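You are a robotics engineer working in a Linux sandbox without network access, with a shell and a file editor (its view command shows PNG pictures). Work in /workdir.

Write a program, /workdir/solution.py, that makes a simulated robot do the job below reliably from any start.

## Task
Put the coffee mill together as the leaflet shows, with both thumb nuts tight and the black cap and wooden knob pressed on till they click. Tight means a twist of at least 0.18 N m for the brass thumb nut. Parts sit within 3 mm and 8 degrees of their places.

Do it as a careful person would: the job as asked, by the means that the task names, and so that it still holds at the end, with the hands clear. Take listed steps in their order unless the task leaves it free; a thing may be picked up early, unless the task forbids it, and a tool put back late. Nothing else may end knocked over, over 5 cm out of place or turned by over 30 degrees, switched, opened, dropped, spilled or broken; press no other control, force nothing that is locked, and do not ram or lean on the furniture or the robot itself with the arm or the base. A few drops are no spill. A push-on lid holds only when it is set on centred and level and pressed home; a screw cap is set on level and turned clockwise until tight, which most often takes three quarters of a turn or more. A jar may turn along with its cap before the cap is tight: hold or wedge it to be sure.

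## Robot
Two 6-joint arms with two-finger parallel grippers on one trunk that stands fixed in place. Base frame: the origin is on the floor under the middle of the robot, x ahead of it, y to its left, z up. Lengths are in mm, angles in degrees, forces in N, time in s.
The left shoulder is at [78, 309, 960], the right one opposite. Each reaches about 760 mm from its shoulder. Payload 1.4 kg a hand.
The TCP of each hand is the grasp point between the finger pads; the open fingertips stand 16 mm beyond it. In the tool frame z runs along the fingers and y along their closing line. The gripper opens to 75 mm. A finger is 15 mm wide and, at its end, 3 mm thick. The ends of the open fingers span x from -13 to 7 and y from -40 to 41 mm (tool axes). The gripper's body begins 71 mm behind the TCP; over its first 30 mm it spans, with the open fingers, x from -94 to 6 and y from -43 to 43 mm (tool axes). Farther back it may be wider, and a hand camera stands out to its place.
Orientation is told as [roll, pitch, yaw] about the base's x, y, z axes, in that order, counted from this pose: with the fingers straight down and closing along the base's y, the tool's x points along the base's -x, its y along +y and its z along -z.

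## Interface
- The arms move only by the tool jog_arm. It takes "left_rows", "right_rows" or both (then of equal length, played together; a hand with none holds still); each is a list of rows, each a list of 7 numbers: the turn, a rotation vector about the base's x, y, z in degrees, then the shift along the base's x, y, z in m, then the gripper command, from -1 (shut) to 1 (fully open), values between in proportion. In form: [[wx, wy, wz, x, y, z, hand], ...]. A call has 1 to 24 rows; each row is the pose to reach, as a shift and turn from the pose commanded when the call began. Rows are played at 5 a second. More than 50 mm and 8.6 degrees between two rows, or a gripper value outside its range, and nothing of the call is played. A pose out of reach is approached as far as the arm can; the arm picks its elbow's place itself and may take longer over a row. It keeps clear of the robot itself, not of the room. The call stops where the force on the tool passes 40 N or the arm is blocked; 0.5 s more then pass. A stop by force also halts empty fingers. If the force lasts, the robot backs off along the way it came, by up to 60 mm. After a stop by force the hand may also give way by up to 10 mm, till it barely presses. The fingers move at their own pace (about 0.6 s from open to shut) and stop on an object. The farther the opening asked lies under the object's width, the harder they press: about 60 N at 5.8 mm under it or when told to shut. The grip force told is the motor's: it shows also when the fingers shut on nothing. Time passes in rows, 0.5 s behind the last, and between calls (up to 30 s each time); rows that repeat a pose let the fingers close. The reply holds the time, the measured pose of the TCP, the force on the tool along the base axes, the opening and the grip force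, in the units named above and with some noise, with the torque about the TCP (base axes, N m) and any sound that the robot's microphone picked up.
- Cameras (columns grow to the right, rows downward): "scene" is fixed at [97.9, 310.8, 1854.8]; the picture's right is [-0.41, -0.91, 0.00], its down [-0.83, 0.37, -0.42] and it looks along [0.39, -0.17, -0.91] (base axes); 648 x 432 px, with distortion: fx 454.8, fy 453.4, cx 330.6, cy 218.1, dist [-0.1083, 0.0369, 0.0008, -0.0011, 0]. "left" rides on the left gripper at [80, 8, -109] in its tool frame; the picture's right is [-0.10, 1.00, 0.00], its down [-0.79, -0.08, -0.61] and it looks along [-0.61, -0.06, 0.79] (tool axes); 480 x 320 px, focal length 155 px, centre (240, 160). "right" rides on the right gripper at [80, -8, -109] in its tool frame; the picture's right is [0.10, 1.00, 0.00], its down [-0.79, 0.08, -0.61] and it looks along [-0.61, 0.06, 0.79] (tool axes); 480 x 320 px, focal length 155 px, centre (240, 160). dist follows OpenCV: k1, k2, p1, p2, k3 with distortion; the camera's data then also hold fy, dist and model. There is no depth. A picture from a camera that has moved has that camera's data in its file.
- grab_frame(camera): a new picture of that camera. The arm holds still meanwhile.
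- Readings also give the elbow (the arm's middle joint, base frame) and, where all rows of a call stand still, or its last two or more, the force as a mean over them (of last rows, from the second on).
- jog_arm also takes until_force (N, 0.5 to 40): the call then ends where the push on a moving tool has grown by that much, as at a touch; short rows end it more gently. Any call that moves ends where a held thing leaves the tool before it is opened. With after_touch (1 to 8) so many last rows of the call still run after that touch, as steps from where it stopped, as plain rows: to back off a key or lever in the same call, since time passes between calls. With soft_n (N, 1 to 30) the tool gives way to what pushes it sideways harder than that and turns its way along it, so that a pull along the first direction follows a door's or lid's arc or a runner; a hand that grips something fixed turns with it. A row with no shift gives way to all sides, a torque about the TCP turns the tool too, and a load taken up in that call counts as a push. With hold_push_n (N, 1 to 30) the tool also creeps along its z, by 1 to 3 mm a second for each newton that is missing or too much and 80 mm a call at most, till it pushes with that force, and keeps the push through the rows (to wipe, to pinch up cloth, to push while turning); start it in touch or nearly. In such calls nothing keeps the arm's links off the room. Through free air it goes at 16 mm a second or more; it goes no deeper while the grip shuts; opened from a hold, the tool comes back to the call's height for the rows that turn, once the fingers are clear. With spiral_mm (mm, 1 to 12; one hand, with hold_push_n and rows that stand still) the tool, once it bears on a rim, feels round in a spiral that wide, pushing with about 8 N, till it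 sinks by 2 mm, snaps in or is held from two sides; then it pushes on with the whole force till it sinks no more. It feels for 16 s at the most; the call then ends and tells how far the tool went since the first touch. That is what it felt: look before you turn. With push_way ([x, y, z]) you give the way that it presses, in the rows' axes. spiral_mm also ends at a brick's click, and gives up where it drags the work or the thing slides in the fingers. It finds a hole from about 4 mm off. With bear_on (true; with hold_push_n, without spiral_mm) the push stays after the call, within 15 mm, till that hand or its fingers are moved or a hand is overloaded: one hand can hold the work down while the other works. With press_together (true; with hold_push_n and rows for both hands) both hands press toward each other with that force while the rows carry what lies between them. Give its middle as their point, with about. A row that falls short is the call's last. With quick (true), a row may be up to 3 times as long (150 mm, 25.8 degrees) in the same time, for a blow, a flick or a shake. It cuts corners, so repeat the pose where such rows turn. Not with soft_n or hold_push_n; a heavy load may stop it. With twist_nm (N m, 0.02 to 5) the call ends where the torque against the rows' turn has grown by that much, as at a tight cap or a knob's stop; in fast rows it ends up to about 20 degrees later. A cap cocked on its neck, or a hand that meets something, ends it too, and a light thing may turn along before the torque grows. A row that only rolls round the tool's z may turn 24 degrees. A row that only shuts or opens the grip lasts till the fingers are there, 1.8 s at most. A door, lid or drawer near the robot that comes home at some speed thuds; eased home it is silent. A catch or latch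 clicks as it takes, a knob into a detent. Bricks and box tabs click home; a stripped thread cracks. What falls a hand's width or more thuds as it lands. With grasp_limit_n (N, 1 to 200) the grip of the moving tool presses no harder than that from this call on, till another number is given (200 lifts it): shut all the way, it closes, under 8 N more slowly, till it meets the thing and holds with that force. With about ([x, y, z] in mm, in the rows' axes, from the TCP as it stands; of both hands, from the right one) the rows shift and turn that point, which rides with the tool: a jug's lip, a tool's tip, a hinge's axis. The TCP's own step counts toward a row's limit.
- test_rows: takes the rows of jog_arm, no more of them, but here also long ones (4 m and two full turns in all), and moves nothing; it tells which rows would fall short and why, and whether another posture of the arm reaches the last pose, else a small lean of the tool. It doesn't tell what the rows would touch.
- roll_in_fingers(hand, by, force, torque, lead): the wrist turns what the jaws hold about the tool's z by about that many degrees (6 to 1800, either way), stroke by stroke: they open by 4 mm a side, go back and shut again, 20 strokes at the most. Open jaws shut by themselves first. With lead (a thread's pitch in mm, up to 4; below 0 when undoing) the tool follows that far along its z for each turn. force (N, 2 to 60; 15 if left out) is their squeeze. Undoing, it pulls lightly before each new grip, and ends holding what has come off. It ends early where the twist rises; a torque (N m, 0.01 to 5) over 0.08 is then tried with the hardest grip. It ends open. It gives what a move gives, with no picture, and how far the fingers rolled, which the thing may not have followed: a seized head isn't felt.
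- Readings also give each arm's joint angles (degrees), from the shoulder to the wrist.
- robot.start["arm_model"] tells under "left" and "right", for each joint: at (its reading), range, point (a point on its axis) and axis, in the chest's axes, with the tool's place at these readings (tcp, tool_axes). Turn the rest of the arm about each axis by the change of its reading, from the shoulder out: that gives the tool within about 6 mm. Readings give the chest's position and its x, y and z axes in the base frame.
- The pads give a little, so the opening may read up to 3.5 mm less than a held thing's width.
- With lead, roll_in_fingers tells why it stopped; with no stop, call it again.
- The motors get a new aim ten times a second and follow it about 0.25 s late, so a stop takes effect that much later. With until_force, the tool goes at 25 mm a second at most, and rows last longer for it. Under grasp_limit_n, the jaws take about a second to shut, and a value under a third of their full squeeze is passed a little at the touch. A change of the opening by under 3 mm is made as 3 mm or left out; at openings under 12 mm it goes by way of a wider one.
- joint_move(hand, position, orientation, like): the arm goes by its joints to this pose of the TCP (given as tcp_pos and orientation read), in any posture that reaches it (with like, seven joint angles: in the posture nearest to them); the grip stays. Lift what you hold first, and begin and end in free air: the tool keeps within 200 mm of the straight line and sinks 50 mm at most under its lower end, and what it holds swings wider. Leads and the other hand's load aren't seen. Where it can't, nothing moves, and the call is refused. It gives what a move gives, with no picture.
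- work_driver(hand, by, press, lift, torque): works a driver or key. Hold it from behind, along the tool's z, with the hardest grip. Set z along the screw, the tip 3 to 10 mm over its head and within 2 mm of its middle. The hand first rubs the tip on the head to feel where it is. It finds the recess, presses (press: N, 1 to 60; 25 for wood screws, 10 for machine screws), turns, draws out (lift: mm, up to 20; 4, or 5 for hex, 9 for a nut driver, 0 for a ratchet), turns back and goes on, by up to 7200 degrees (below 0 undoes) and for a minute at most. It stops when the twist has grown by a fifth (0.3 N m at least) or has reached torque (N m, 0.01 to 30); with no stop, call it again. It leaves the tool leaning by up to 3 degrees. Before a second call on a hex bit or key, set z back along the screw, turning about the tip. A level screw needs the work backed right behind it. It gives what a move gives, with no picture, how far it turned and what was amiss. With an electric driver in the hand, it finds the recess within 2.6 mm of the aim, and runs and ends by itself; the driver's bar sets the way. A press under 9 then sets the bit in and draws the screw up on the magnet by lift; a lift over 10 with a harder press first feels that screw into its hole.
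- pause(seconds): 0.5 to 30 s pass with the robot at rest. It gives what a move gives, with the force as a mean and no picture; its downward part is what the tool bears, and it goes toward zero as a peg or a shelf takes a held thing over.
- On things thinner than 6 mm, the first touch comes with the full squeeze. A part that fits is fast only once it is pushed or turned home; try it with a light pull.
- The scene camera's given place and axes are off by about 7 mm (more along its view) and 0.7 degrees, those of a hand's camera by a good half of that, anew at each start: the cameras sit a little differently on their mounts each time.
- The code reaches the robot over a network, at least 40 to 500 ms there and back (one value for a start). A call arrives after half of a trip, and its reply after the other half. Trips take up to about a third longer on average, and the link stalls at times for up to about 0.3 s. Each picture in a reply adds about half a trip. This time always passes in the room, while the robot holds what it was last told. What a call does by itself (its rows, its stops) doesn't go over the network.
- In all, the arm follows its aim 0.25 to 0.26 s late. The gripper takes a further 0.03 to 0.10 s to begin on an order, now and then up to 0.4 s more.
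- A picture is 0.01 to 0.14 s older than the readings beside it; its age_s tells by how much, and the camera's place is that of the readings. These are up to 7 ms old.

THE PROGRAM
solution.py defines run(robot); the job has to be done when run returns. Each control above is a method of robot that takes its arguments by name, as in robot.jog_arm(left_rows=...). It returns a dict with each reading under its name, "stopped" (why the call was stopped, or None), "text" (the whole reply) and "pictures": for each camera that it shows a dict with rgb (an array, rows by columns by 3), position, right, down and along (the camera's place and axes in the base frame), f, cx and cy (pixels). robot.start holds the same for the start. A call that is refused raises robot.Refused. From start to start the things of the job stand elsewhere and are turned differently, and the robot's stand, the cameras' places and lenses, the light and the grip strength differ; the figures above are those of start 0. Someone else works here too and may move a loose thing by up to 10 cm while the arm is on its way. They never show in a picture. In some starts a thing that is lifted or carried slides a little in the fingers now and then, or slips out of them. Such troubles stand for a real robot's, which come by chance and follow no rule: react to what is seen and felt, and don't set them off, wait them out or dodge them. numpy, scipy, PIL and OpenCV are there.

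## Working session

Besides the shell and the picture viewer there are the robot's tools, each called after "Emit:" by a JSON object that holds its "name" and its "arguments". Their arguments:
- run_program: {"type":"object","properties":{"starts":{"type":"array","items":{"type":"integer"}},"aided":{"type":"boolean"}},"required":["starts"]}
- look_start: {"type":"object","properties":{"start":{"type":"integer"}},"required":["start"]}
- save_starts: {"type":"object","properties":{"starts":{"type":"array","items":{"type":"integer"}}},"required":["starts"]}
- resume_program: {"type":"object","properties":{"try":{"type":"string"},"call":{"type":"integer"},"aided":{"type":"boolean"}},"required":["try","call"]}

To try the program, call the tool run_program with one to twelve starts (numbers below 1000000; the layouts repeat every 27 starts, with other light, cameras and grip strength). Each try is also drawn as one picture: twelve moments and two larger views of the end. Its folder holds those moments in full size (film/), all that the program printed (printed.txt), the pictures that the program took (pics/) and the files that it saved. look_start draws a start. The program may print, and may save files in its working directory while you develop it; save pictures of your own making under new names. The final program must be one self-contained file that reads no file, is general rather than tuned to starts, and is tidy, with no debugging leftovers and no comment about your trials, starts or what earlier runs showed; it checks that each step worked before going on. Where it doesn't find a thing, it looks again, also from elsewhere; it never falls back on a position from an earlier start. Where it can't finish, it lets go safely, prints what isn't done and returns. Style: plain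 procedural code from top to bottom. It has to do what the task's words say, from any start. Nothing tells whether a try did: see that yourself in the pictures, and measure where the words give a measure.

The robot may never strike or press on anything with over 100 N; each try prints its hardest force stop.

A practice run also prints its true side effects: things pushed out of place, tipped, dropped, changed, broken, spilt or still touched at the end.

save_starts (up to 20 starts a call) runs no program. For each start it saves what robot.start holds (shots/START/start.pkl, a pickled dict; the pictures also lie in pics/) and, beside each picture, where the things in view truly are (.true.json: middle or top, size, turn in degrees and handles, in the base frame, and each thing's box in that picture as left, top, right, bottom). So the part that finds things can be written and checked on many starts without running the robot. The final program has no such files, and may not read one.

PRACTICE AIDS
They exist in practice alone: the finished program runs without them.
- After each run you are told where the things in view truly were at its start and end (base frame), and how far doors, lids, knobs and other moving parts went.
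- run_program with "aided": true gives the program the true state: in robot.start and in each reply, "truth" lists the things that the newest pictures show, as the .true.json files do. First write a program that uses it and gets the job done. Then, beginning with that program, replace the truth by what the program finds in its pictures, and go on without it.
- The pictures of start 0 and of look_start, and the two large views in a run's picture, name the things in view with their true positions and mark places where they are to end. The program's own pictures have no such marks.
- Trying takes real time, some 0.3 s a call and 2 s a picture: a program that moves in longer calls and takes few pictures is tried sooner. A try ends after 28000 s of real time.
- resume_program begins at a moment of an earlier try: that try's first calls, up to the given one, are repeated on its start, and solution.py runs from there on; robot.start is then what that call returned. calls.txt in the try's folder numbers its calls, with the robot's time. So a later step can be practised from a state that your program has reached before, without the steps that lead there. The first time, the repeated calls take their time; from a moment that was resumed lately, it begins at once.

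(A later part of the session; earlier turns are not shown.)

```bash
cd /workdir && ls && wc src/* && cat mk.sh && cat src/a_base.py src/b_shapes.py
```

```text
ba.py
dims.py
lay.py
mk.sh
mont.py
off.py
pics
runs
shots
solution.py
src
start0
t1.py
t2.py
t3.py
t4.py
t5.py
t6.py
v
  217  1075  7622 src/a_base.py
  144  1139  7566 src/b_shapes.py
  171  1074  8214 src/c_motion.py
  198  1251  9757 src/d_vision.py
   30    97  1383 src/dev.py
  167  1082  9020 src/e_survey.py
   29    93  1711 src/ex1.py
   15    31   820 src/ex2.py
   13    24   566 src/ex3.py
   14    28   739 src/ex4.py
   59   169  3180 src/kin0.py
   86   210  4871 src/vis0.py
 1143  6273 55449 total
#!/bin/bash
cd /workdir; cat src/[a-h]_*.py src/dev.py src/$1.py > solution.py; python -m pyflakes solution.py 2>/dev/null | grep -v "unused\|redefinition" | head
"""Put the coffee mill together in the order of its leaflet.

The arms first calibrate themselves on the mill's fixed body and survey the table. Each part is then
found by fitting its outline to the hand cameras' pictures, lined up over its place under the eyes
of both hands, lowered, and checked. Lengths are in mm, angles in degrees, poses are 4x4 matrices.
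"""
from itertools import product
from types import SimpleNamespace as Record

import cv2
import numpy as np
from scipy.optimize import least_squares
from scipy.spatial.transform import Rotation

HANDS = ("left", "right")
OTHER = {"left": "right", "right": "left"}
TABLE = 740.0
UP = np.array([0.0, 0.0, 1.0])
FINGERS_DOWN = np.diag([-1.0, 1.0, -1.0])

world = Record()
chance = np.random.default_rng(0)


class Trouble(Exception):
    """A step did not work out."""


# ---------------------------------------------------------------- geometry

def unit(v):
    return v / (np.linalg.norm(v, axis=-1, keepdims=True) + 1e-12)


def wrap(angle, period=360.0):
    return (angle + period / 2) % period - period / 2


def heading(v):
    return np.degrees(np.arctan2(v[..., 1], v[..., 0]))


def turn(vector):
    return Rotation.from_rotvec(vector, degrees=True).as_matrix()


def turn_vector(R):
    return Rotation.from_matrix(R).as_rotvec(degrees=True)


def about(axis, angle):
    """Rotation matrices about the x (0), y (1) or z (2) axis."""
    a = np.radians(angle)
    i, j = (axis + 1) % 3, (axis + 2) % 3
    R = np.zeros(np.shape(a) + (3, 3))
    R[..., axis, axis] = 1
    R[..., i, i] = R[..., j, j] = np.cos(a)
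    R[..., j, i], R[..., i, j] = np.sin(a), -np.sin(a)
    return R


def pose(R, p=(0, 0, 0)):
    T = np.zeros(np.broadcast_shapes(np.shape(R)[:-2], np.shape(p)[:-1]) + (4, 4))
    T[..., :3, :3], T[..., :3, 3], T[..., 3, 3] = R, p, 1
    return T


def shift(p):
    return pose(np.eye(3), p)


def raised(T, height):
    return shift(np.multiply.outer(height, UP)) @ T


def inverse(T):
    return np.linalg.inv(T)


def apply(T, points):
    """Points (n, 3) under poses (..., 4, 4) give (..., n, 3); one point gives (..., 3)."""
    points = np.asarray(points, float)
    if points.ndim == 1:
        return T[..., :3, :3] @ points + T[..., :3, 3]
    return points @ np.swapaxes(T[..., :3, :3], -1, -2) + T[..., None, :3, 3]


def nudged(T, step):
    """T turned about its own origin by step[:3] and shifted by step[3:], in base axes."""
    return pose(turn(step[..., :3]) @ T[:3, :3], T[:3, 3] + step[..., 3:])


def difference(T, origin):
    turned = turn_vector(T[..., :3, :3] @ np.swapaxes(origin[..., :3, :3], -1, -2))
    return np.concatenate([turned, T[..., :3, 3] - origin[..., :3, 3]], -1)


def lean(T):
    return np.degrees(np.arccos(np.clip(T[..., 2, 2], -1, 1)))


def pointing(azimuth, tilt):
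    """Tool axes with a level closing line, the fingers tilted from straight down toward azimuth."""
    return about(2, azimuth) @ about(1, -np.asarray(tilt)) @ FINGERS_DOWN


def grid(*axes):
    return np.array(list(product(*axes)), float)


# ---------------------------------------------------------------- arm model

SHOULDER = {"left": np.array([60.0, 300.0, 960.0]), "right": np.array([60.0, -300.0, 960.0])}
LINKS = np.array([264.0, 252.24, 74.0])
SHOULDER_OUT, FOREARM_BEND = 20.0, 13.76
WRIST = np.array([-44.0, 0.0, -166.3])
JOINT_LOW = np.array([-100, -60, 30, -86, -80, -114])
JOINT_HIGH = np.array([100, 110, 168, 86, 80, 114])
JOINT_SIGNS = {"left": [-1, 1, 1, 1, 1, 1], "right": [1, 1, 1, 1, -1, -1]}
SAG = np.array([0.042, 0.07, 0.3, 0.6])
BACKLASH = np.array([0.14, 0.06, 0.02, 0.03, 0.1, 0.045])

# What calibration finds: joint zeros, turn and shift of the shoulder, shift of the tool, turn of the camera.
CAL_MEAN = np.array([-0.15, 0.37, -0.41, 0, 0, 0, 0, -0.5, 0, 0, 0, 0, -1.7, 0, -0.7, 0, 0.1, 0])
CAL_SPREAD = np.array([0.45, 0.35, 0.4, 2.5, 2.5, 2.8, 0.25, 0.3, 0.1, 2, 2, 1, 0.4, 0.4, 0.7, 0.3, 0.3, 0.3])


def link_angles(q):
    return np.radians(np.cumsum(q[..., 1:4], -1) - [0, FOREARM_BEND, 0])


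def link_ends(hand, q):
    """Elbow, wrist pitch joint and wrist centre."""
    a, swing = link_angles(q), np.radians(q[..., :1])
    out, up = SHOULDER_OUT + np.cumsum(LINKS * np.sin(a), -1), np.cumsum(LINKS * np.cos(a), -1)
    return SHOULDER[hand] + np.stack([out * np.cos(swing), out * np.sin(swing), up], -1)


def forward(hand, q):
    """Tool pose for the joints swing, shoulder, elbow, wrist pitch, wrist side and roll."""
    R = about(2, q[..., 0]) @ about(1, q[..., 1:4].sum(-1) - 180) @ about(0, q[..., 4])
    R = R @ about(2, q[..., 5]) @ FINGERS_DOWN
    return pose(R, link_ends(hand, q)[..., 2, :] - R @ WRIST)


def jacobian(hand, q, point=(0, 0, 0)):
    """Turn and shift of a point of the tool per degree of each joint."""
    return 100 * difference(forward(hand, q + 0.01 * np.eye(6)) @ shift(point), forward(hand, q) @ shift(point)).T


def joints(hand, T):
    """Joint angles for tool poses; out of reach the elbow comes out straight."""
    w = apply(T, WRIST) - SHOULDER[hand]
    swing = heading(w)
    R = about(2, -swing) @ T[..., :3, :3] @ FINGERS_DOWN
    pitch = np.arctan2(R[..., 0, 2], R[..., 2, 2])
    side, roll = -np.arcsin(np.clip(R[..., 1, 2], -1, 1)), np.arctan2(R[..., 1, 0], R[..., 1, 1])
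    upper, fore, wrist = LINKS
    out = np.hypot(w[..., 0], w[..., 1]) - SHOULDER_OUT + wrist * np.sin(pitch)
    up = w[..., 2] + wrist * np.cos(pitch)
    bend = np.arccos(np.clip((out ** 2 + up ** 2 - upper ** 2 - fore ** 2) / (2 * upper * fore), -1, 1))
    shoulder = np.arctan2(out, up) - np.arctan2(fore * np.sin(bend), upper + fore * np.cos(bend))
    elbow = bend + np.radians(FOREARM_BEND)
    return np.stack([swing, *np.degrees([shoulder, elbow, pitch + np.pi - shoulder - elbow, side, roll])], -1)


def joint_error(cal, q, slack):
    """How far the links lie from the motors' readings."""
    a, side = link_angles(q), np.radians(q[..., 4])
    wrist = 0.6 * np.sin(a[..., 2]) * (1 + np.cos(side))
    elbow = wrist + 5.5 * np.sin(a[..., 1])
    load = np.stack([elbow + 9 * np.sin(a[..., 0]), elbow, wrist, 0.6 * np.sin(side) * np.cos(a[..., 2])], -1)
    error = cal[:6] - BACKLASH * slack + 0 * q
    error[..., 1:5] += SAG * load
    return error


def shoulder_error(hand, cal):
    return pose(turn(cal[6:9]), cal[9:12] + SHOULDER[hand]) @ shift(-SHOULDER[hand])


def true_pose(hand, cal, q, slack):
    return shoulder_error(hand, cal) @ forward(hand, q + joint_error(cal, q, slack)) @ shift(cal[12:15])


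def motor_angles(hand, T, slack=0.0):
    """The readings at which the tool truly stands at T."""
    cal = world.arm[hand].cal
    q = joints(hand, inverse(shoulder_error(hand, cal)) @ T @ shift(-cal[12:15]))
    return q - joint_error(cal, q - cal[:6], slack)


def joint_room(hand, T):
    """Degrees left to the nearest joint limit; negative where T is out of reach."""
    q = motor_angles(hand, T)
    return np.minimum(q - JOINT_LOW, JOINT_HIGH - q).min(-1)


def tool(hand):
    arm = world.arm[hand]
    return true_pose(hand, arm.cal, arm.q, arm.slack)


def read_pose(reply, hand):
    R = Rotation.from_euler("xyz", reply[hand + "_orientation"], degrees=True).as_matrix()
    return pose(R @ FINGERS_DOWN, reply[hand + "_tcp_pos"])


def read_joints(reply, hand):
    """Joint angles from the pose and the angles read together, which evens out their rounding."""
    T = read_pose(reply, hand)
    q = joints(hand, T)
    told = (np.delete(reply[hand + "_joint angles"], 2) - [0, 0, 0, 0, 90, 0]) * JOINT_SIGNS[hand]
    J = jacobian(hand, q)
    return q + np.linalg.solve(J.T @ J + np.eye(6), told - q)


# ---------------------------------------------------------------- shapes of the things

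def line(a, b, step=2.0):
    """Edge samples: rows of a point and the piece of edge that it stands for."""
    a, b = np.asarray(a, float), np.asarray(b, float)
    n = max(1, round(np.linalg.norm(b - a) / step))
    return np.c_[a + np.outer((np.arange(n) + 0.5) / n, b - a), np.tile((b - a) / n, (n, 1))]


def polygon(corners, step=2.0):
    return np.vstack([line(a, b, step) for a, b in zip(corners, [*corners[1:], corners[0]])])


def circle(radius, centre, R=np.eye(3), step=2.0):
    n = int(2 * np.pi * radius / step) + 6
    spokes = R @ about(2, np.arange(n) * 360 / n)
    return np.c_[centre + radius * spokes[:, :, 0], spokes[:, :, 1] * 2 * np.pi * radius / n]


def hexagon(flats, z):
    return polygon(about(2, np.arange(6) * 60.0) @ [flats / 3 ** 0.5, 0, z], 1.2)


def shape(turned=(), boxes=(), marks=(), step=2.0):
    """A thing made of turned profiles (x, y, [(radius, z), ...]), boxes and lines on its faces."""
    edges, cones = list(marks), []
    for x, y, profile in turned:
        profile = np.array(profile, float)
        way = unit(np.diff(profile, axis=0))
        sharp = np.r_[True, (way[1:] * way[:-1]).sum(1) < 0.8, True]
        cones += [[x, y, *a, *b] for a, b in zip(profile, profile[1:])]
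        edges += [circle(r, [x, y, z], step=step) for r, z in profile[sharp] if r > 0]
    for x0, x1, y0, y1, z0, z1 in boxes:
        corners = [(x0, y0), (x1, y0), (x1, y1), (x0, y1)]
        edges += [polygon([(*c, z) for c in corners], step) for z in (z0, z1)]
        edges += [line((*c, z0), (*c, z1), step) for c in corners]
    edges, cones = np.vstack(edges), np.reshape(cones, (-1, 6))
    middle = (edges[:, :3].min(0) + edges[:, :3].max(0)) / 2
    return Record(edges=edges, cones=cones, walls=cones[cones[:, 5] > cones[:, 3] + 1.5],
                  boxes=np.reshape(boxes, (-1, 3, 2)).astype(float), middle=middle,
                  radius=np.linalg.norm(edges[:, :3] - middle, axis=1).max())


BODY_TOP, STUD_Y, STUD_TOP, CRANK_ARM = 77.0, 74.0, 102.5, 95.0
SHAPES = {
    "body": shape(
        [(0, y, [(2.7, BODY_TOP), (2.7, STUD_TOP), (0, STUD_TOP)]) for y in (STUD_Y, -STUD_Y)],
        [(-55.8, 55.8, -114.9, 114.9, 0, 8.2), (-48.8, 48.8, -93.8, 93.8, 53.5, BODY_TOP),
         (-44.6, 44.6, 29.3, 89.7, 8.2, 53.5), (-44.6, 44.6, -89.7, -29.3, 8.2, 53.5)],
        [circle(25.6, [0, 0, BODY_TOP]),
         polygon([(-45, -37, 21.6), (-45, -83.3, 21.6), (-45, -83.3, 42.1), (-45, -37, 42.1)], 3)]
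        + [circle(5.2, [x, y, 9.7]) for x, y in product((-42.9, 42.9), (-103.8, 103.8))], step=3),
    "table": shape([], [(-250, 150, -600, 600, -0.5, 0)], step=12),
    "leaflet": shape([], [(0, 1, -210, 210, 0, 307)], step=6),
    "drawer": shape(
        [], [(-39.5, 39.5, -27.4, 27.4, 0, 39.7), (-46.6, -40, -27.7, 27.7, 0, 41.5)],
        [polygon([(x, y, 39.7) for x, y in ((-36.2, -24.2), (36.2, -24.2), (36.2, 24.2), (-36.2, 24.2))])]
        + [circle(8.5, [x, 0, 22], about(1, 90)) for x in (-57.7, -64.7)]),
    "ring": shape([(0, 0, [(24.9, 0), (24.9, 17.3), (20.8, 17.3), (18.4, 9)])]),
    "spindle": shape([(0, 0, [(0, 0), (16.5, 0), (8.4, 21), (5.7, 21), (5.7, 79.5), (4.2, 79.5),
                              (4.2, 118), (3.4, 118), (3.4, 130.7), (0, 130.7)])]),
    "hopper": shape(
        [(0, 0, [(22.4, 4), (39.9, 35.5), (39.9, 45.5), (36.7, 45.5), (36.7, 36), (19, 4)]),
         (0, 0, [(13.5, 26), (13.5, 36.7), (9.3, 36.7)])],
        [(-87.9, 87.9, -27.8, 27.8, 0, 4)],
        [circle(3.8, [x, 0, 4]) for x in (STUD_Y, -STUD_Y)]
        + [line([14 * s, y, 36.7], [34 * s, y, 36.7]) for s, y in product((1, -1), (3.9, -3.9))]),
    "nut": shape([(0, 0, [(0, 0), (8.8, 0), (8.8, 5.7), (14.7, 5.7), (14.7, 17.6), (0, 17.6)])],
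                 marks=[circle(3, [0, 0, 17.6])]),
    "bush": shape([(0, 0, [(0, 0), (8.9, 0), (8.9, 12), (13.2, 12), (13.2, 17.7), (0, 17.7)])],
                  marks=[circle(6.3, [0, 0, 17.7])]),
    "lid": shape([(0, 0, [(0, 0), (35, 0), (35, 5), (39.8, 5), (39.8, 8), (14.8, 8.4), (14.8, 22.5), (0, 22.5)])],
                 marks=[circle(7.1, [0, 0, 22.5])]),
    "dial": shape([(0, 0, [(0, 0), (23.7, 0), (23.7, 8.1), (11.9, 8.1), (11.9, 17.5), (0, 17.5)])],
                  marks=[circle(4.5, [0, 0, 17.5])]),
    "crank": shape([(0, 0, [(0, 0), (12.8, 0), (12.8, 16.7), (0, 16.7)]),
                    (CRANK_ARM, 0, [(3.9, 5), (3.9, 28.8), (0, 29.3)])],
                   [(10, 103.5, -7.8, 7.8, 0, 5)], [circle(4.6, [0, 0, 16.7])]),
    "cap": shape([(0, 0, [(0, 0), (12.8, 0), (12.8, 15), (10.8, 19), (0, 19)])]),
    "knob": shape([(0, 0, [(0, 0), (13.9, 0.4), (13.9, 35.4), (11.6, 39.1), (0, 39.1)])],
                  marks=[circle(4.2, [0, 0, 0])]),
}


def thing(name, kind, T, state="loose"):
    """state is one of fixed, loose, held and fitted."""
    return Record(name=name, kind=kind, shape=SHAPES[kind], T=T, state=state)


def outline(form, eye):
    """Edge samples of a shape together with its silhouette as seen from eye."""
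    edges = [form.edges]
    for x, y, r0, z0, r1, z1 in form.walls:
        cosine = (r0 + (r1 - r0) * (eye[2] - z0) / (z1 - z0)) / (np.hypot(eye[0] - x, eye[1] - y) + 1e-9)
        if abs(cosine) < 1:
            for a in np.arctan2(eye[1] - y, eye[0] - x) + np.array([1, -1]) * np.arccos(cosine):
                edges.append(line(*[[x + r * np.cos(a), y + r * np.sin(a), z] for r, z in ((r0, z0), (r1, z1))]))
    return np.vstack(edges)


def hidden_by(item, points, eye):
    """Which points have the item between themselves and the eye."""
    to_item, form = inverse(item.T), item.shape
    P = apply(to_item, points)
    D = apply(to_item, eye) - P
    far = np.linalg.norm(D, axis=1, keepdims=True)
    D = D / far + 1e-9
    near = np.linalg.norm(np.cross(form.middle - P, D), axis=1) < form.radius + 1
    if not near.any():
        return near
    P, D, far = P[near], D[near], far[near]
    hit = np.zeros(len(P), bool)
    for box in form.boxes:
        t = (box - P[:, :, None]) / D[:, :, None]
        enter, leave = t.min(2).max(1), t.max(2).min(1)
        hit |= (leave > enter + 0.2) & (leave > 1) & (enter < far[:, 0])
    x, y, r0, z0, r1, z1 = form.cones.T
    height = np.where(z1 == z0, 1e-3, z1 - z0)
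    px, py, pz, slope = P[:, :1] - x, P[:, 1:2] - y, P[:, 2:] - z0, (r1 - r0) / height
    r, dr = r0 + slope * pz, slope * D[:, 2:]
    a, b = D[:, :1] ** 2 + D[:, 1:2] ** 2 - dr ** 2, px * D[:, :1] + py * D[:, 1:2] - r * dr
    root = b * b - a * (px ** 2 + py ** 2 - r ** 2)
    for sign in (1, -1):
        t = (sign * np.sqrt(np.abs(root)) - b) / a
        along = (pz + t * D[:, 2:]) / height
        hit |= ((root > 0) & (t > 1) & (t < far) & (along >= 0) & (along <= 1)).any(1)
    near[near] = hit
    return near


def distance_to(item, points):
    """Distance of points (..., 3) from an item, whose hollows count as filled."""
    to_item, form = inverse(item.T), item.shape
    local = points @ to_item[:3, :3].T + to_item[:3, 3]
    distance = np.linalg.norm(local - form.middle, axis=-1) - form.radius
    near = distance < 70
    P = local[near]
    beyond = [np.maximum(box[:, 0] - P, P - box[:, 1]) for box in form.boxes]
    beyond += [np.c_[np.hypot(P[:, 0] - x, P[:, 1] - y) - np.interp(P[:, 2], (z0, z1), (r0, r1)),
                     np.maximum(z0 - P[:, 2], P[:, 2] - z1)] for x, y, r0, z0, r1, z1 in form.walls]
    distance[near] = np.min([np.linalg.norm(np.maximum(b, 0), axis=1) + np.minimum(b.max(1), 0) for b in beyond], 0)
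    return distance
```

```bash
cd /workdir && cat src/c_motion.py src/d_vision.py
```

```text
# ---------------------------------------------------------------- keeping clear

# Balls (x, y, z, radius) in the tool frame that cover one finger and the rest of the hand.
FINGER_BALLS = np.array([
    (5.5, 1.2, 13.5, 2), (-1, 1.2, 13.5, 2), (5, 2, 6, 2.5), (-8, 2, 6, 2.5), (-1, 2, 4, 2.5),
    (4.5, 2.5, -2, 3), (-14, 2.5, -2, 3), (-5, 3, -5, 3), (4, 3.5, -12, 4), (-20, 3.5, -12, 4),
    (-8, 4, -16, 5), (2, 6, -24, 6), (-26, 5, -24, 6), (0, 9, -37, 9), (-17, 8, -33, 9), (-35, 7, -38, 9),
    (-3, 13, -57, 14), (-26, 12, -54, 14), (-50, 10, -54, 12), (-70, 10, -62, 11), (-86, 10, -66, 10)])
HAND_BALLS = np.array(
    [(x, y, -83, 17) for x, y in product((-8, -32, -56, -80), (-29, 0, 29))]
    + [(-44, 0, z, 34) for z in (-110, -140, -175)]
    + [(-80, 0, -110, 20), (10, 0, -119, 10), (35, 0, -119, 12), (60, 0, -119, 13)])
CAMERA_BALL = {"left": (88, 9, -119, 19), "right": (88, -9, -119, 19)}


def block(T, *box):
    return Record(shape=shape(boxes=[box], step=20), T=T)


def balls(hand, T, opening, load=None):
    """Centres and radii of balls round the forearm, the hand and its load (part, pose in the tool)."""
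    finger = FINGER_BALLS + [0, opening / 2, 0, 0]
    local = np.vstack([finger, finger * [1, -1, 1, 1], HAND_BALLS, CAMERA_BALL[hand]])
    if load:
        points = apply(load[1], outline(load[0].shape, np.array([1e3, 0, 0]))[::5, :3])
        local = np.vstack([local, np.c_[points, np.zeros(len(points))]])
    q = joints(hand, T)
    elbow, pitch_joint, wrist = np.moveaxis(link_ends(hand, q), -2, 0)
    motor = wrist + 62 * (about(2, q[..., 0]) @ about(1, q[..., 1:4].sum(-1) - 180))[..., 0]
    links = np.stack([motor] + [pitch_joint + k * (elbow - pitch_joint) for k in (0, 0.2, 0.4, 0.7)], -2)
    return np.concatenate([apply(T, local[:, :3]), links], -2), np.r_[local[:, 3], [42] * 5]


def clearance(hand, T, opening, load=None, ignore=(), table=True, other_arm=True):
    """Least distance between the arm at poses T and everything known in the room."""
    centres, radii = balls(hand, T, opening, load)
    gaps = [distance_to(item, centres) - (6 if item.kind == "leaflet" else 0) for item in world.things.values()
            if item.state != "held" and item.name not in ignore]
    gaps += [distance_to(item, centres) for item in world.room]
    if table:
        gaps.append(centres[..., 2] - TABLE)
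    gap = (np.min(gaps, 0) - radii).min(-1)
    if other_arm:
        other = world.arm[OTHER[hand]]
        for centre, radius in zip(*balls(OTHER[hand], tool(OTHER[hand]), other.opening)):
            gap = np.minimum(gap, (np.linalg.norm(centres - centre, axis=-1) - radii).min(-1) - radius - 15)
        if other.load:
            gap = np.minimum(gap, (distance_to(other.load[0], centres) - radii).min(-1) - 10)
    return gap


# ---------------------------------------------------------------- moving

# How far each joint trails its command, going down and going up; refined while the arm moves.
JOINT_LAG = np.array([[-0.3, -1.4, -1.0, -0.55, -0.65, -0.6], [0.3, 1.3, 0.5, 0.6, 0.65, 0.6]])


def take_readings(reply):
    world.reply = reply
    for hand, arm in world.arm.items():
        q = read_joints(reply, hand)
        arm.slack = np.clip(arm.slack + (q - arm.q) / 0.2, -1, 1)
        arm.q, arm.width = q, reply[hand + "_gripper_width"]
        if arm.load:
            arm.load[0].T = tool(hand) @ arm.load[1]


def hold_still(hand):
    """Command the pose that the arm is at, so that the commanded pose is known again."""
    position, orientation = (world.reply[hand + key] for key in ("_tcp_pos", "_orientation"))
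    world.arm[hand].command = world.arm[hand].q
    take_readings(world.robot.joint_move(hand=hand, position=position, orientation=orientation))


def play(hand, commands, **options):
    """Send joint commands as rows, splitting steps that are too long for one row."""
    arm = world.arm[hand]
    steps = [arm.command]
    for q in commands:
        step = difference(forward(hand, q), forward(hand, steps[-1]))
        pieces = int(max(np.linalg.norm(step[:3]) / 8, np.linalg.norm(step[3:]) / 46)) + 1
        steps += list(np.linspace(steps[-1], q, pieces + 1)[1:])
    for first in range(1, len(steps), 24):
        batch, origin = steps[first:first + 24], forward(hand, arm.command)
        rows = [[*(difference(forward(hand, q), origin) / [1, 1, 1, 1e3, 1e3, 1e3]).tolist(),
                 float(np.clip(arm.opening / 37.5 - 1, -1, 1))] for q in batch]
        take_readings(world.robot.jog_arm(**{hand + "_rows": rows}, **options))
        arm.command = batch[-1]
        if world.reply["stopped"]:
            reason = world.reply["stopped"]
            hold_still(hand)
            raise Trouble(f"the {hand} arm was stopped: {reason}")


def set_fingers(hand, opening, force=200):
    arm = world.arm[hand]
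    arm.opening = opening
    play(hand, [arm.command] * 3, grasp_limit_n=force)


def follow(hand, poses, rest=2):
    """Lead the tool through true poses, commanding each joint ahead by what friction holds back."""
    arm = world.arm[hand]
    wanted = motor_angles(hand, np.asarray(poses))
    way, commands = np.zeros(6), []
    for q, step in zip(wanted, np.diff(np.vstack([arm.q - BACKLASH * arm.slack, wanted]), axis=0)):
        way = np.clip(way + step / 0.25, -1, 1)
        commands.append(q + BACKLASH * way + np.abs(way) * np.where(way > 0, arm.lag[1], arm.lag[0]))
    play(hand, commands + commands[-1:] * rest)
    lag = arm.command - arm.q
    for j in np.flatnonzero((np.abs(step) > 0.5) & (lag * way > 0)):
        arm.slack[j] = way[j]
        if rest and np.all(np.abs(lag) < 2.5 * np.abs(JOINT_LAG).max(0)):
            arm.lag[int(way[j] > 0), j] += 0.15 * (lag[j] - arm.lag[int(way[j] > 0), j])


def straight(start, end, step=30.0):
    change = difference(end, start)
    n = int(max(np.linalg.norm(change[:3]) / 7, np.linalg.norm(change[3:]) / step)) + 1
    return nudged(start, np.outer(np.arange(1, n + 1) / n, change))


def swing(hand, start, end):
    """Poses from start to end on an arc about the shoulder."""
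    frames = [pose(about(2, heading(T[:3, 3] - SHOULDER[hand])), SHOULDER[hand]) for T in (start, end)]
    a, b = inverse(frames[0]) @ start, inverse(frames[1]) @ end
    roll = [joints(hand, T)[5] for T in (start, end)]
    a, b = a @ pose(about(2, roll[0])), b @ pose(about(2, roll[1]))
    change, sweep = difference(b, a), difference(frames[1], frames[0])
    n = int(max(np.linalg.norm(change[:3]) / 6, np.linalg.norm(change[3:]) / 30, abs(sweep[2]) / 3.5,
                abs(roll[1] - roll[0]) / 7)) + 1
    k = np.arange(1, n + 1) / n
    spin = pose(about(2, -roll[0] - k * (roll[1] - roll[0])))
    return nudged(frames[0], np.outer(k, sweep)) @ nudged(a, np.outer(k, change)) @ spin


def route(hand, end):
    """The lowest path to end that stays in reach and clear of everything, or None."""
    arm, start = world.arm[hand], tool(hand)
    opening = max(arm.opening, arm.width)
    ends = np.array([start, end])
    at_ends = clearance(hand, ends, opening, arm.load)
    least_room = min(0, joint_room(hand, ends).min()) - 1
    for inward, height in product((0, 50, 110, 180), (0, 820, 860, 900, 940, 980, 1020, 1060)):
        vias = []
        for T in ends:
            out = (T[:3, 3] - SHOULDER[hand]) * [1, 1, 0]
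            back = np.clip(np.linalg.norm(out) - 280, 0, inward)
            vias.append(shift(max(height - T[2, 3], 0) * UP - back * unit(out)) @ T)
        path = np.concatenate([straight(start, vias[0]), swing(hand, *vias), straight(vias[1], end)])
        if joint_room(hand, path).min() < least_room:
            continue
        from_ends = np.linalg.norm(path[:, None, :3, 3] - ends[:, :3, 3], axis=2)
        needed = np.minimum((at_ends - 2 + 0.12 * from_ends).min(1), 22)
        if np.all(clearance(hand, path, opening, arm.load) > needed):
            return path
    return None


def travel(hand, end):
    path = route(hand, end)
    if path is None:
        raise Trouble(f"the {hand} arm has no clear way")
    follow(hand, path, rest=3)


def park(hand):
    azimuth = 25 if hand == "left" else -25
    travel(hand, pose(pointing(azimuth, 10), SHOULDER[hand] + about(2, azimuth) @ [250, 0, 30]))


# ---------------------------------------------------------------- pictures

# Corners of one finger in the tool frame: its outer edge, the far edge of its pad, and its root.
FINGER_OUTER = np.array([(7.5, 1.9, 14.4), (7.4, 7.2, -13.4), (8.2, 21.9, -50.4)])
FINGER_INNER = np.array([(-2, 0, 15.1), (-15.6, 0, 0.3), (-40.4, 0, -38.4)])
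FINGER_ROOT = np.array([(7.5, 0, -65), (8.5, 26, -65), (-88, 0, -65), (-88, 16, -65)])
TONES = np.array([[0.3, 0.6, 0.1], [1.2, -1.2, 0], [0.4, 0.4, -0.8]], np.float32).T
EDGE_STEP = 0.08


def project(view, points):
    local = (points - view.T[:3, 3]) @ view.T[:3, :3]
    return view.f * local[..., :2] / np.maximum(local[..., 2:], 1e-3) + view.centre


def sample(image, pixels):
    flat = np.clip(pixels, -9, 9999).reshape(-1, 2).astype(np.float32)
    padded = np.vstack([flat, np.zeros((1000 - len(flat) % 1000, 2), np.float32)])
    values = cv2.remap(image, padded.reshape(-1, 1000, 2), None, cv2.INTER_LINEAR, borderMode=cv2.BORDER_REPLICATE)
    return values.reshape(len(padded), -1)[:len(flat)].reshape(pixels.shape[:-1] + image.shape[2:])


def camera_mount(hand, cal):
    """The camera's pose in the tool frame; calibration turns it about the fingertips."""
    return pose(turn(cal[15:18])) @ world.arm[hand].mount


def mask_hands(view):
    """Mark the pixels that show either hand, and the picture's border."""
    mask = np.zeros(view.tone.shape[:2], np.uint8)
    for hand, arm in world.arm.items():
        own = hand == view.hand
        T = view.T @ inverse(camera_mount(hand, arm.cal)) if own else tool(hand)
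        tip = np.vstack([FINGER_OUTER[:2], FINGER_INNER[:2], (7.5, 0, 15.5), (7.5, 0, -13.4)])
        shaft = np.vstack([FINGER_OUTER[1:], FINGER_INNER[1:], FINGER_ROOT[:2], tip[-1]])
        root = np.vstack([FINGER_OUTER[2], FINGER_INNER[2], FINGER_ROOT])
        hulls = [(h + [0, arm.width / 2, 0]) * [1, side, 1] for h in (tip, shaft, root) for side in (1, -1)]
        hulls += [grid((-94, 8), (-45, 45), (-63, -100)), grid((-74, -14), (-30, 30), (-100, -150))]
        for hull in hulls:
            corners = apply(T, hull)
            if ((corners - view.T[:3, 3]) @ view.T[:3, 2]).min() > 5:
                rim = cv2.convexHull(project(view, corners).round().astype(np.int32))
                cv2.fillConvexPoly(mask, rim, 1)
                cv2.polylines(mask, [rim], True, 1, 4 if own else 7)
    mask[:2] = mask[-2:] = mask[:, :2] = mask[:, -2:] = 1
    view.mask = mask.astype(np.float32)


def place_camera(view):
    cal = world.arm[view.hand].cal
    view.T = view.expected = true_pose(view.hand, cal, view.q, view.slack) @ camera_mount(view.hand, cal)


def camera_pose(picture):
    R = np.c_[picture["right"], picture["down"], picture["along"]]
    return pose(Rotation.from_matrix(R).as_matrix(), picture["position"])


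def look(hand):
    """A hand camera's picture as log brightness, redness and yellowness, with its gradients."""
    arm, picture = world.arm[hand], world.robot.grab_frame(camera=hand)["pictures"][hand]
    light = cv2.GaussianBlur(picture["rgb"].astype(np.float32), (0, 0), 0.5) + 25
    tone = np.log(light) @ TONES
    gx, gy = (cv2.Sobel(tone, cv2.CV_32F, dx, 1 - dx) / 5 for dx in (1, 0))
    view = Record(hand=hand, f=picture["f"], centre=np.array([picture["cx"], picture["cy"]]) - 0.5,
                  light=light, tone=tone, slopes=np.dstack([(gx * gx).sum(2), (gx * gy).sum(2), (gy * gy).sum(2)]),
                  q=joints(hand, camera_pose(picture) @ inverse(arm.told_mount)), slack=arm.slack.copy(), body=None)
    place_camera(view)
    mask_hands(view)
    return view


# ---------------------------------------------------------------- fitting outlines to pictures

def in_picture(view, edges):
    """Edge samples in base axes with their pixels, their normals there and their weights."""
    points = edges[:, :3]
    pixels = project(view, points)
    along = project(view, points + edges[:, 3:]) - pixels
    return Record(points=points, pixels=pixels, normals=unit(along)[:, ::-1] * [1, -1],
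                  weights=np.minimum(np.linalg.norm(along, axis=1) / 3, 1))


def visible_edges(view, item, among=None, masked=True):
    """The item's edge samples that neither it, the other things nor the hands hide."""
    eye = view.T[:3, 3]
    edges = outline(item.shape, apply(inverse(item.T), eye))
    edges = np.c_[apply(item.T, edges[:, :3]), edges[:, 3:] @ item.T[:3, :3].T]
    edges = edges[(edges[:, :3] - eye) @ view.T[:3, 2] > 15]
    if masked:
        edges = edges[sample(view.mask, project(view, edges[:, :3])) == 0]
    others = [t for t in (world.things.values() if among is None else among) if t.name != item.name]
    for other in [item] + others:
        edges = edges[~hidden_by(other, edges[:, :3], eye)]
    return in_picture(view, edges)


def match(view, pixels, normals, reach):
    """Offset along each normal to the likeliest edge within reach, and how clear that edge is."""
    s = np.arange(-reach - 1.5, reach + 1.6, 0.5)
    across, along = pixels[:, None] + s[:, None] * normals[:, None], (normals[:, ::-1] * [1, -1])[:, None]
    profile = sum(sample(view.light, across + k * along) for k in (-1, 0, 1))
    slope = np.linalg.norm((profile[:, 3:] - profile[:, :-3]) @ TONES, axis=2)
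    contrast = ((np.log(profile[:, 4:-1] / profile[:, 1:-4]) @ TONES) ** 2).sum(2)
    before, peak, after = slope[:, :-2], slope[:, 1:-1], slope[:, 2:]
    offset = s[1:-4] + 0.75 + np.clip(0.25 * (before - after) / np.minimum(before - 2 * peak + after, -1e-6), -1, 1)
    clear = np.where((peak >= before) & (peak > after), contrast / (contrast + EDGE_STEP ** 2), 0)
    best = np.arange(len(pixels)), np.argmax(clear / (1 + (2 * offset / reach) ** 2), 1)
    return offset[best], clear[best]


def edge_terms(view, edges, points, pivot, reach):
    """Normal equations for a nudge of the points about pivot, and the weight of matched edges."""
    offset, clear = match(view, project(view, points), edges.normals, reach)
    local = (points - view.T[:3, 3]) @ view.T[:3, :3]
    depth = -(edges.normals * local[:, :2]).sum(1) / local[:, 2]
    G = (np.c_[edges.normals, depth] * view.f / local[:, 2:]) @ view.T[:3, :3].T
    J = np.c_[np.radians(np.cross(points - pivot, G)), G]
    weights = edges.weights * clear / (1 + (4 * offset / reach) ** 2)
    weighted = J.T * weights / (reach / 3) ** 2
    return weighted @ J, weighted @ offset, weights.sum()


def firmness(turn_spread, shift_spread):
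    return np.diag(np.r_[np.ones(3) / turn_spread, np.ones(3) / shift_spread] ** 2)


def lever(origin, T):
    """The matrix that turns a nudge of origin into the nudge of T that goes with it."""
    matrix = np.eye(6)
    matrix[3:, :3] = np.radians(np.cross(np.eye(3), T[:3, 3] - origin[:3, 3])).T
    return matrix


def fit(views, item, prior, reaches=(4, 3, 3, 2, 2, 2), expected=None, among=None):
    """Move the item till its edges lie on the pictures'; prior is its firmness at the expected pose.

    Sets item.score, the share of its edges that were found, and item.seen, their number.
    """
    expected = item.T if expected is None else expected
    for k, reach in enumerate(reaches):
        if k % 3 == 0:
            start, seen = item.T, [(v, visible_edges(v, item, among)) for v in views]
        H, b, found = np.zeros((6, 6)), np.zeros(6), 0.0
        for view, edges in seen:
            terms = edge_terms(view, edges, apply(item.T @ inverse(start), edges.points), item.T[:3, 3], reach)
            H, b, found = H + terms[0], b + terms[1], found + terms[2]
        item.T = nudged(item.T, np.linalg.solve(H + prior, b - prior @ difference(item.T, expected)))
    item.seen, item.firm = sum(edges.weights.sum() for _, edges in seen), H
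    item.score = found / (item.seen + 3)
    return item.score


def edge_response(view, pixels, normals):
    xx, xy, yy = np.moveaxis(sample(view.slopes, pixels), -1, 0)
    across = xx * normals[:, 0] ** 2 + 2 * xy * normals[:, 0] * normals[:, 1] + yy * normals[:, 1] ** 2
    return np.maximum(3 * across - 2 * (xx + yy), 0) / (xx + yy + EDGE_STEP ** 2)


def sweep(views, item, shifts):
    """How well the item's edges meet the pictures' for each of many shifts."""
    found, total = np.zeros(len(shifts)), np.full(len(shifts), 5.0)
    for view in views:
        edges = visible_edges(view, item, among=(), masked=False)
        few = slice(None, None, len(edges.points) // 150 + 1)
        pixels = project(view, edges.points[few] + shifts[:, None])
        weights = (1 - sample(view.mask, pixels)) * edges.weights[few] * few.step
        found += (edge_response(view, pixels, edges.normals[few]) * weights).sum(1)
        total += 0.75 * weights.sum(1) + 0.25 * edges.weights.sum()
    return found / total


def search(views, item, prior, span, step, tries=3):
    """Fit the item from the best few places within span (x, y, z) of where it is expected."""
    expected = item.T
    shifts = grid(*[step * np.arange(-int(s / step), int(s / step) + 1) for s in span])
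    scores, results = sweep(views, item, shifts), []
    for _ in range(tries):
        best = shifts[np.argmax(scores)]
        scores[np.linalg.norm(shifts - best, axis=1) < 2.5 * step] = -1
        item.T = shift(best) @ expected
        fit(views, item, prior, expected=expected)
        results.append(dict(vars(item)))
    vars(item).update(max(results, key=lambda r: r["score"]))
    return item.score


def anchor(view):
    """Correct a view's camera pose by the body's edges."""
    body = world.things["body"]
    seen = Record(**vars(body))
    swung = lever(body.T, view.T)
    fit([view], seen, swung.T @ firmness(0.3, 1.5) @ swung, (6, 5, 4, 3, 2, 2))
    if seen.score > 0.25:
        view.T = body.T @ inverse(seen.T) @ view.T
    return view
```

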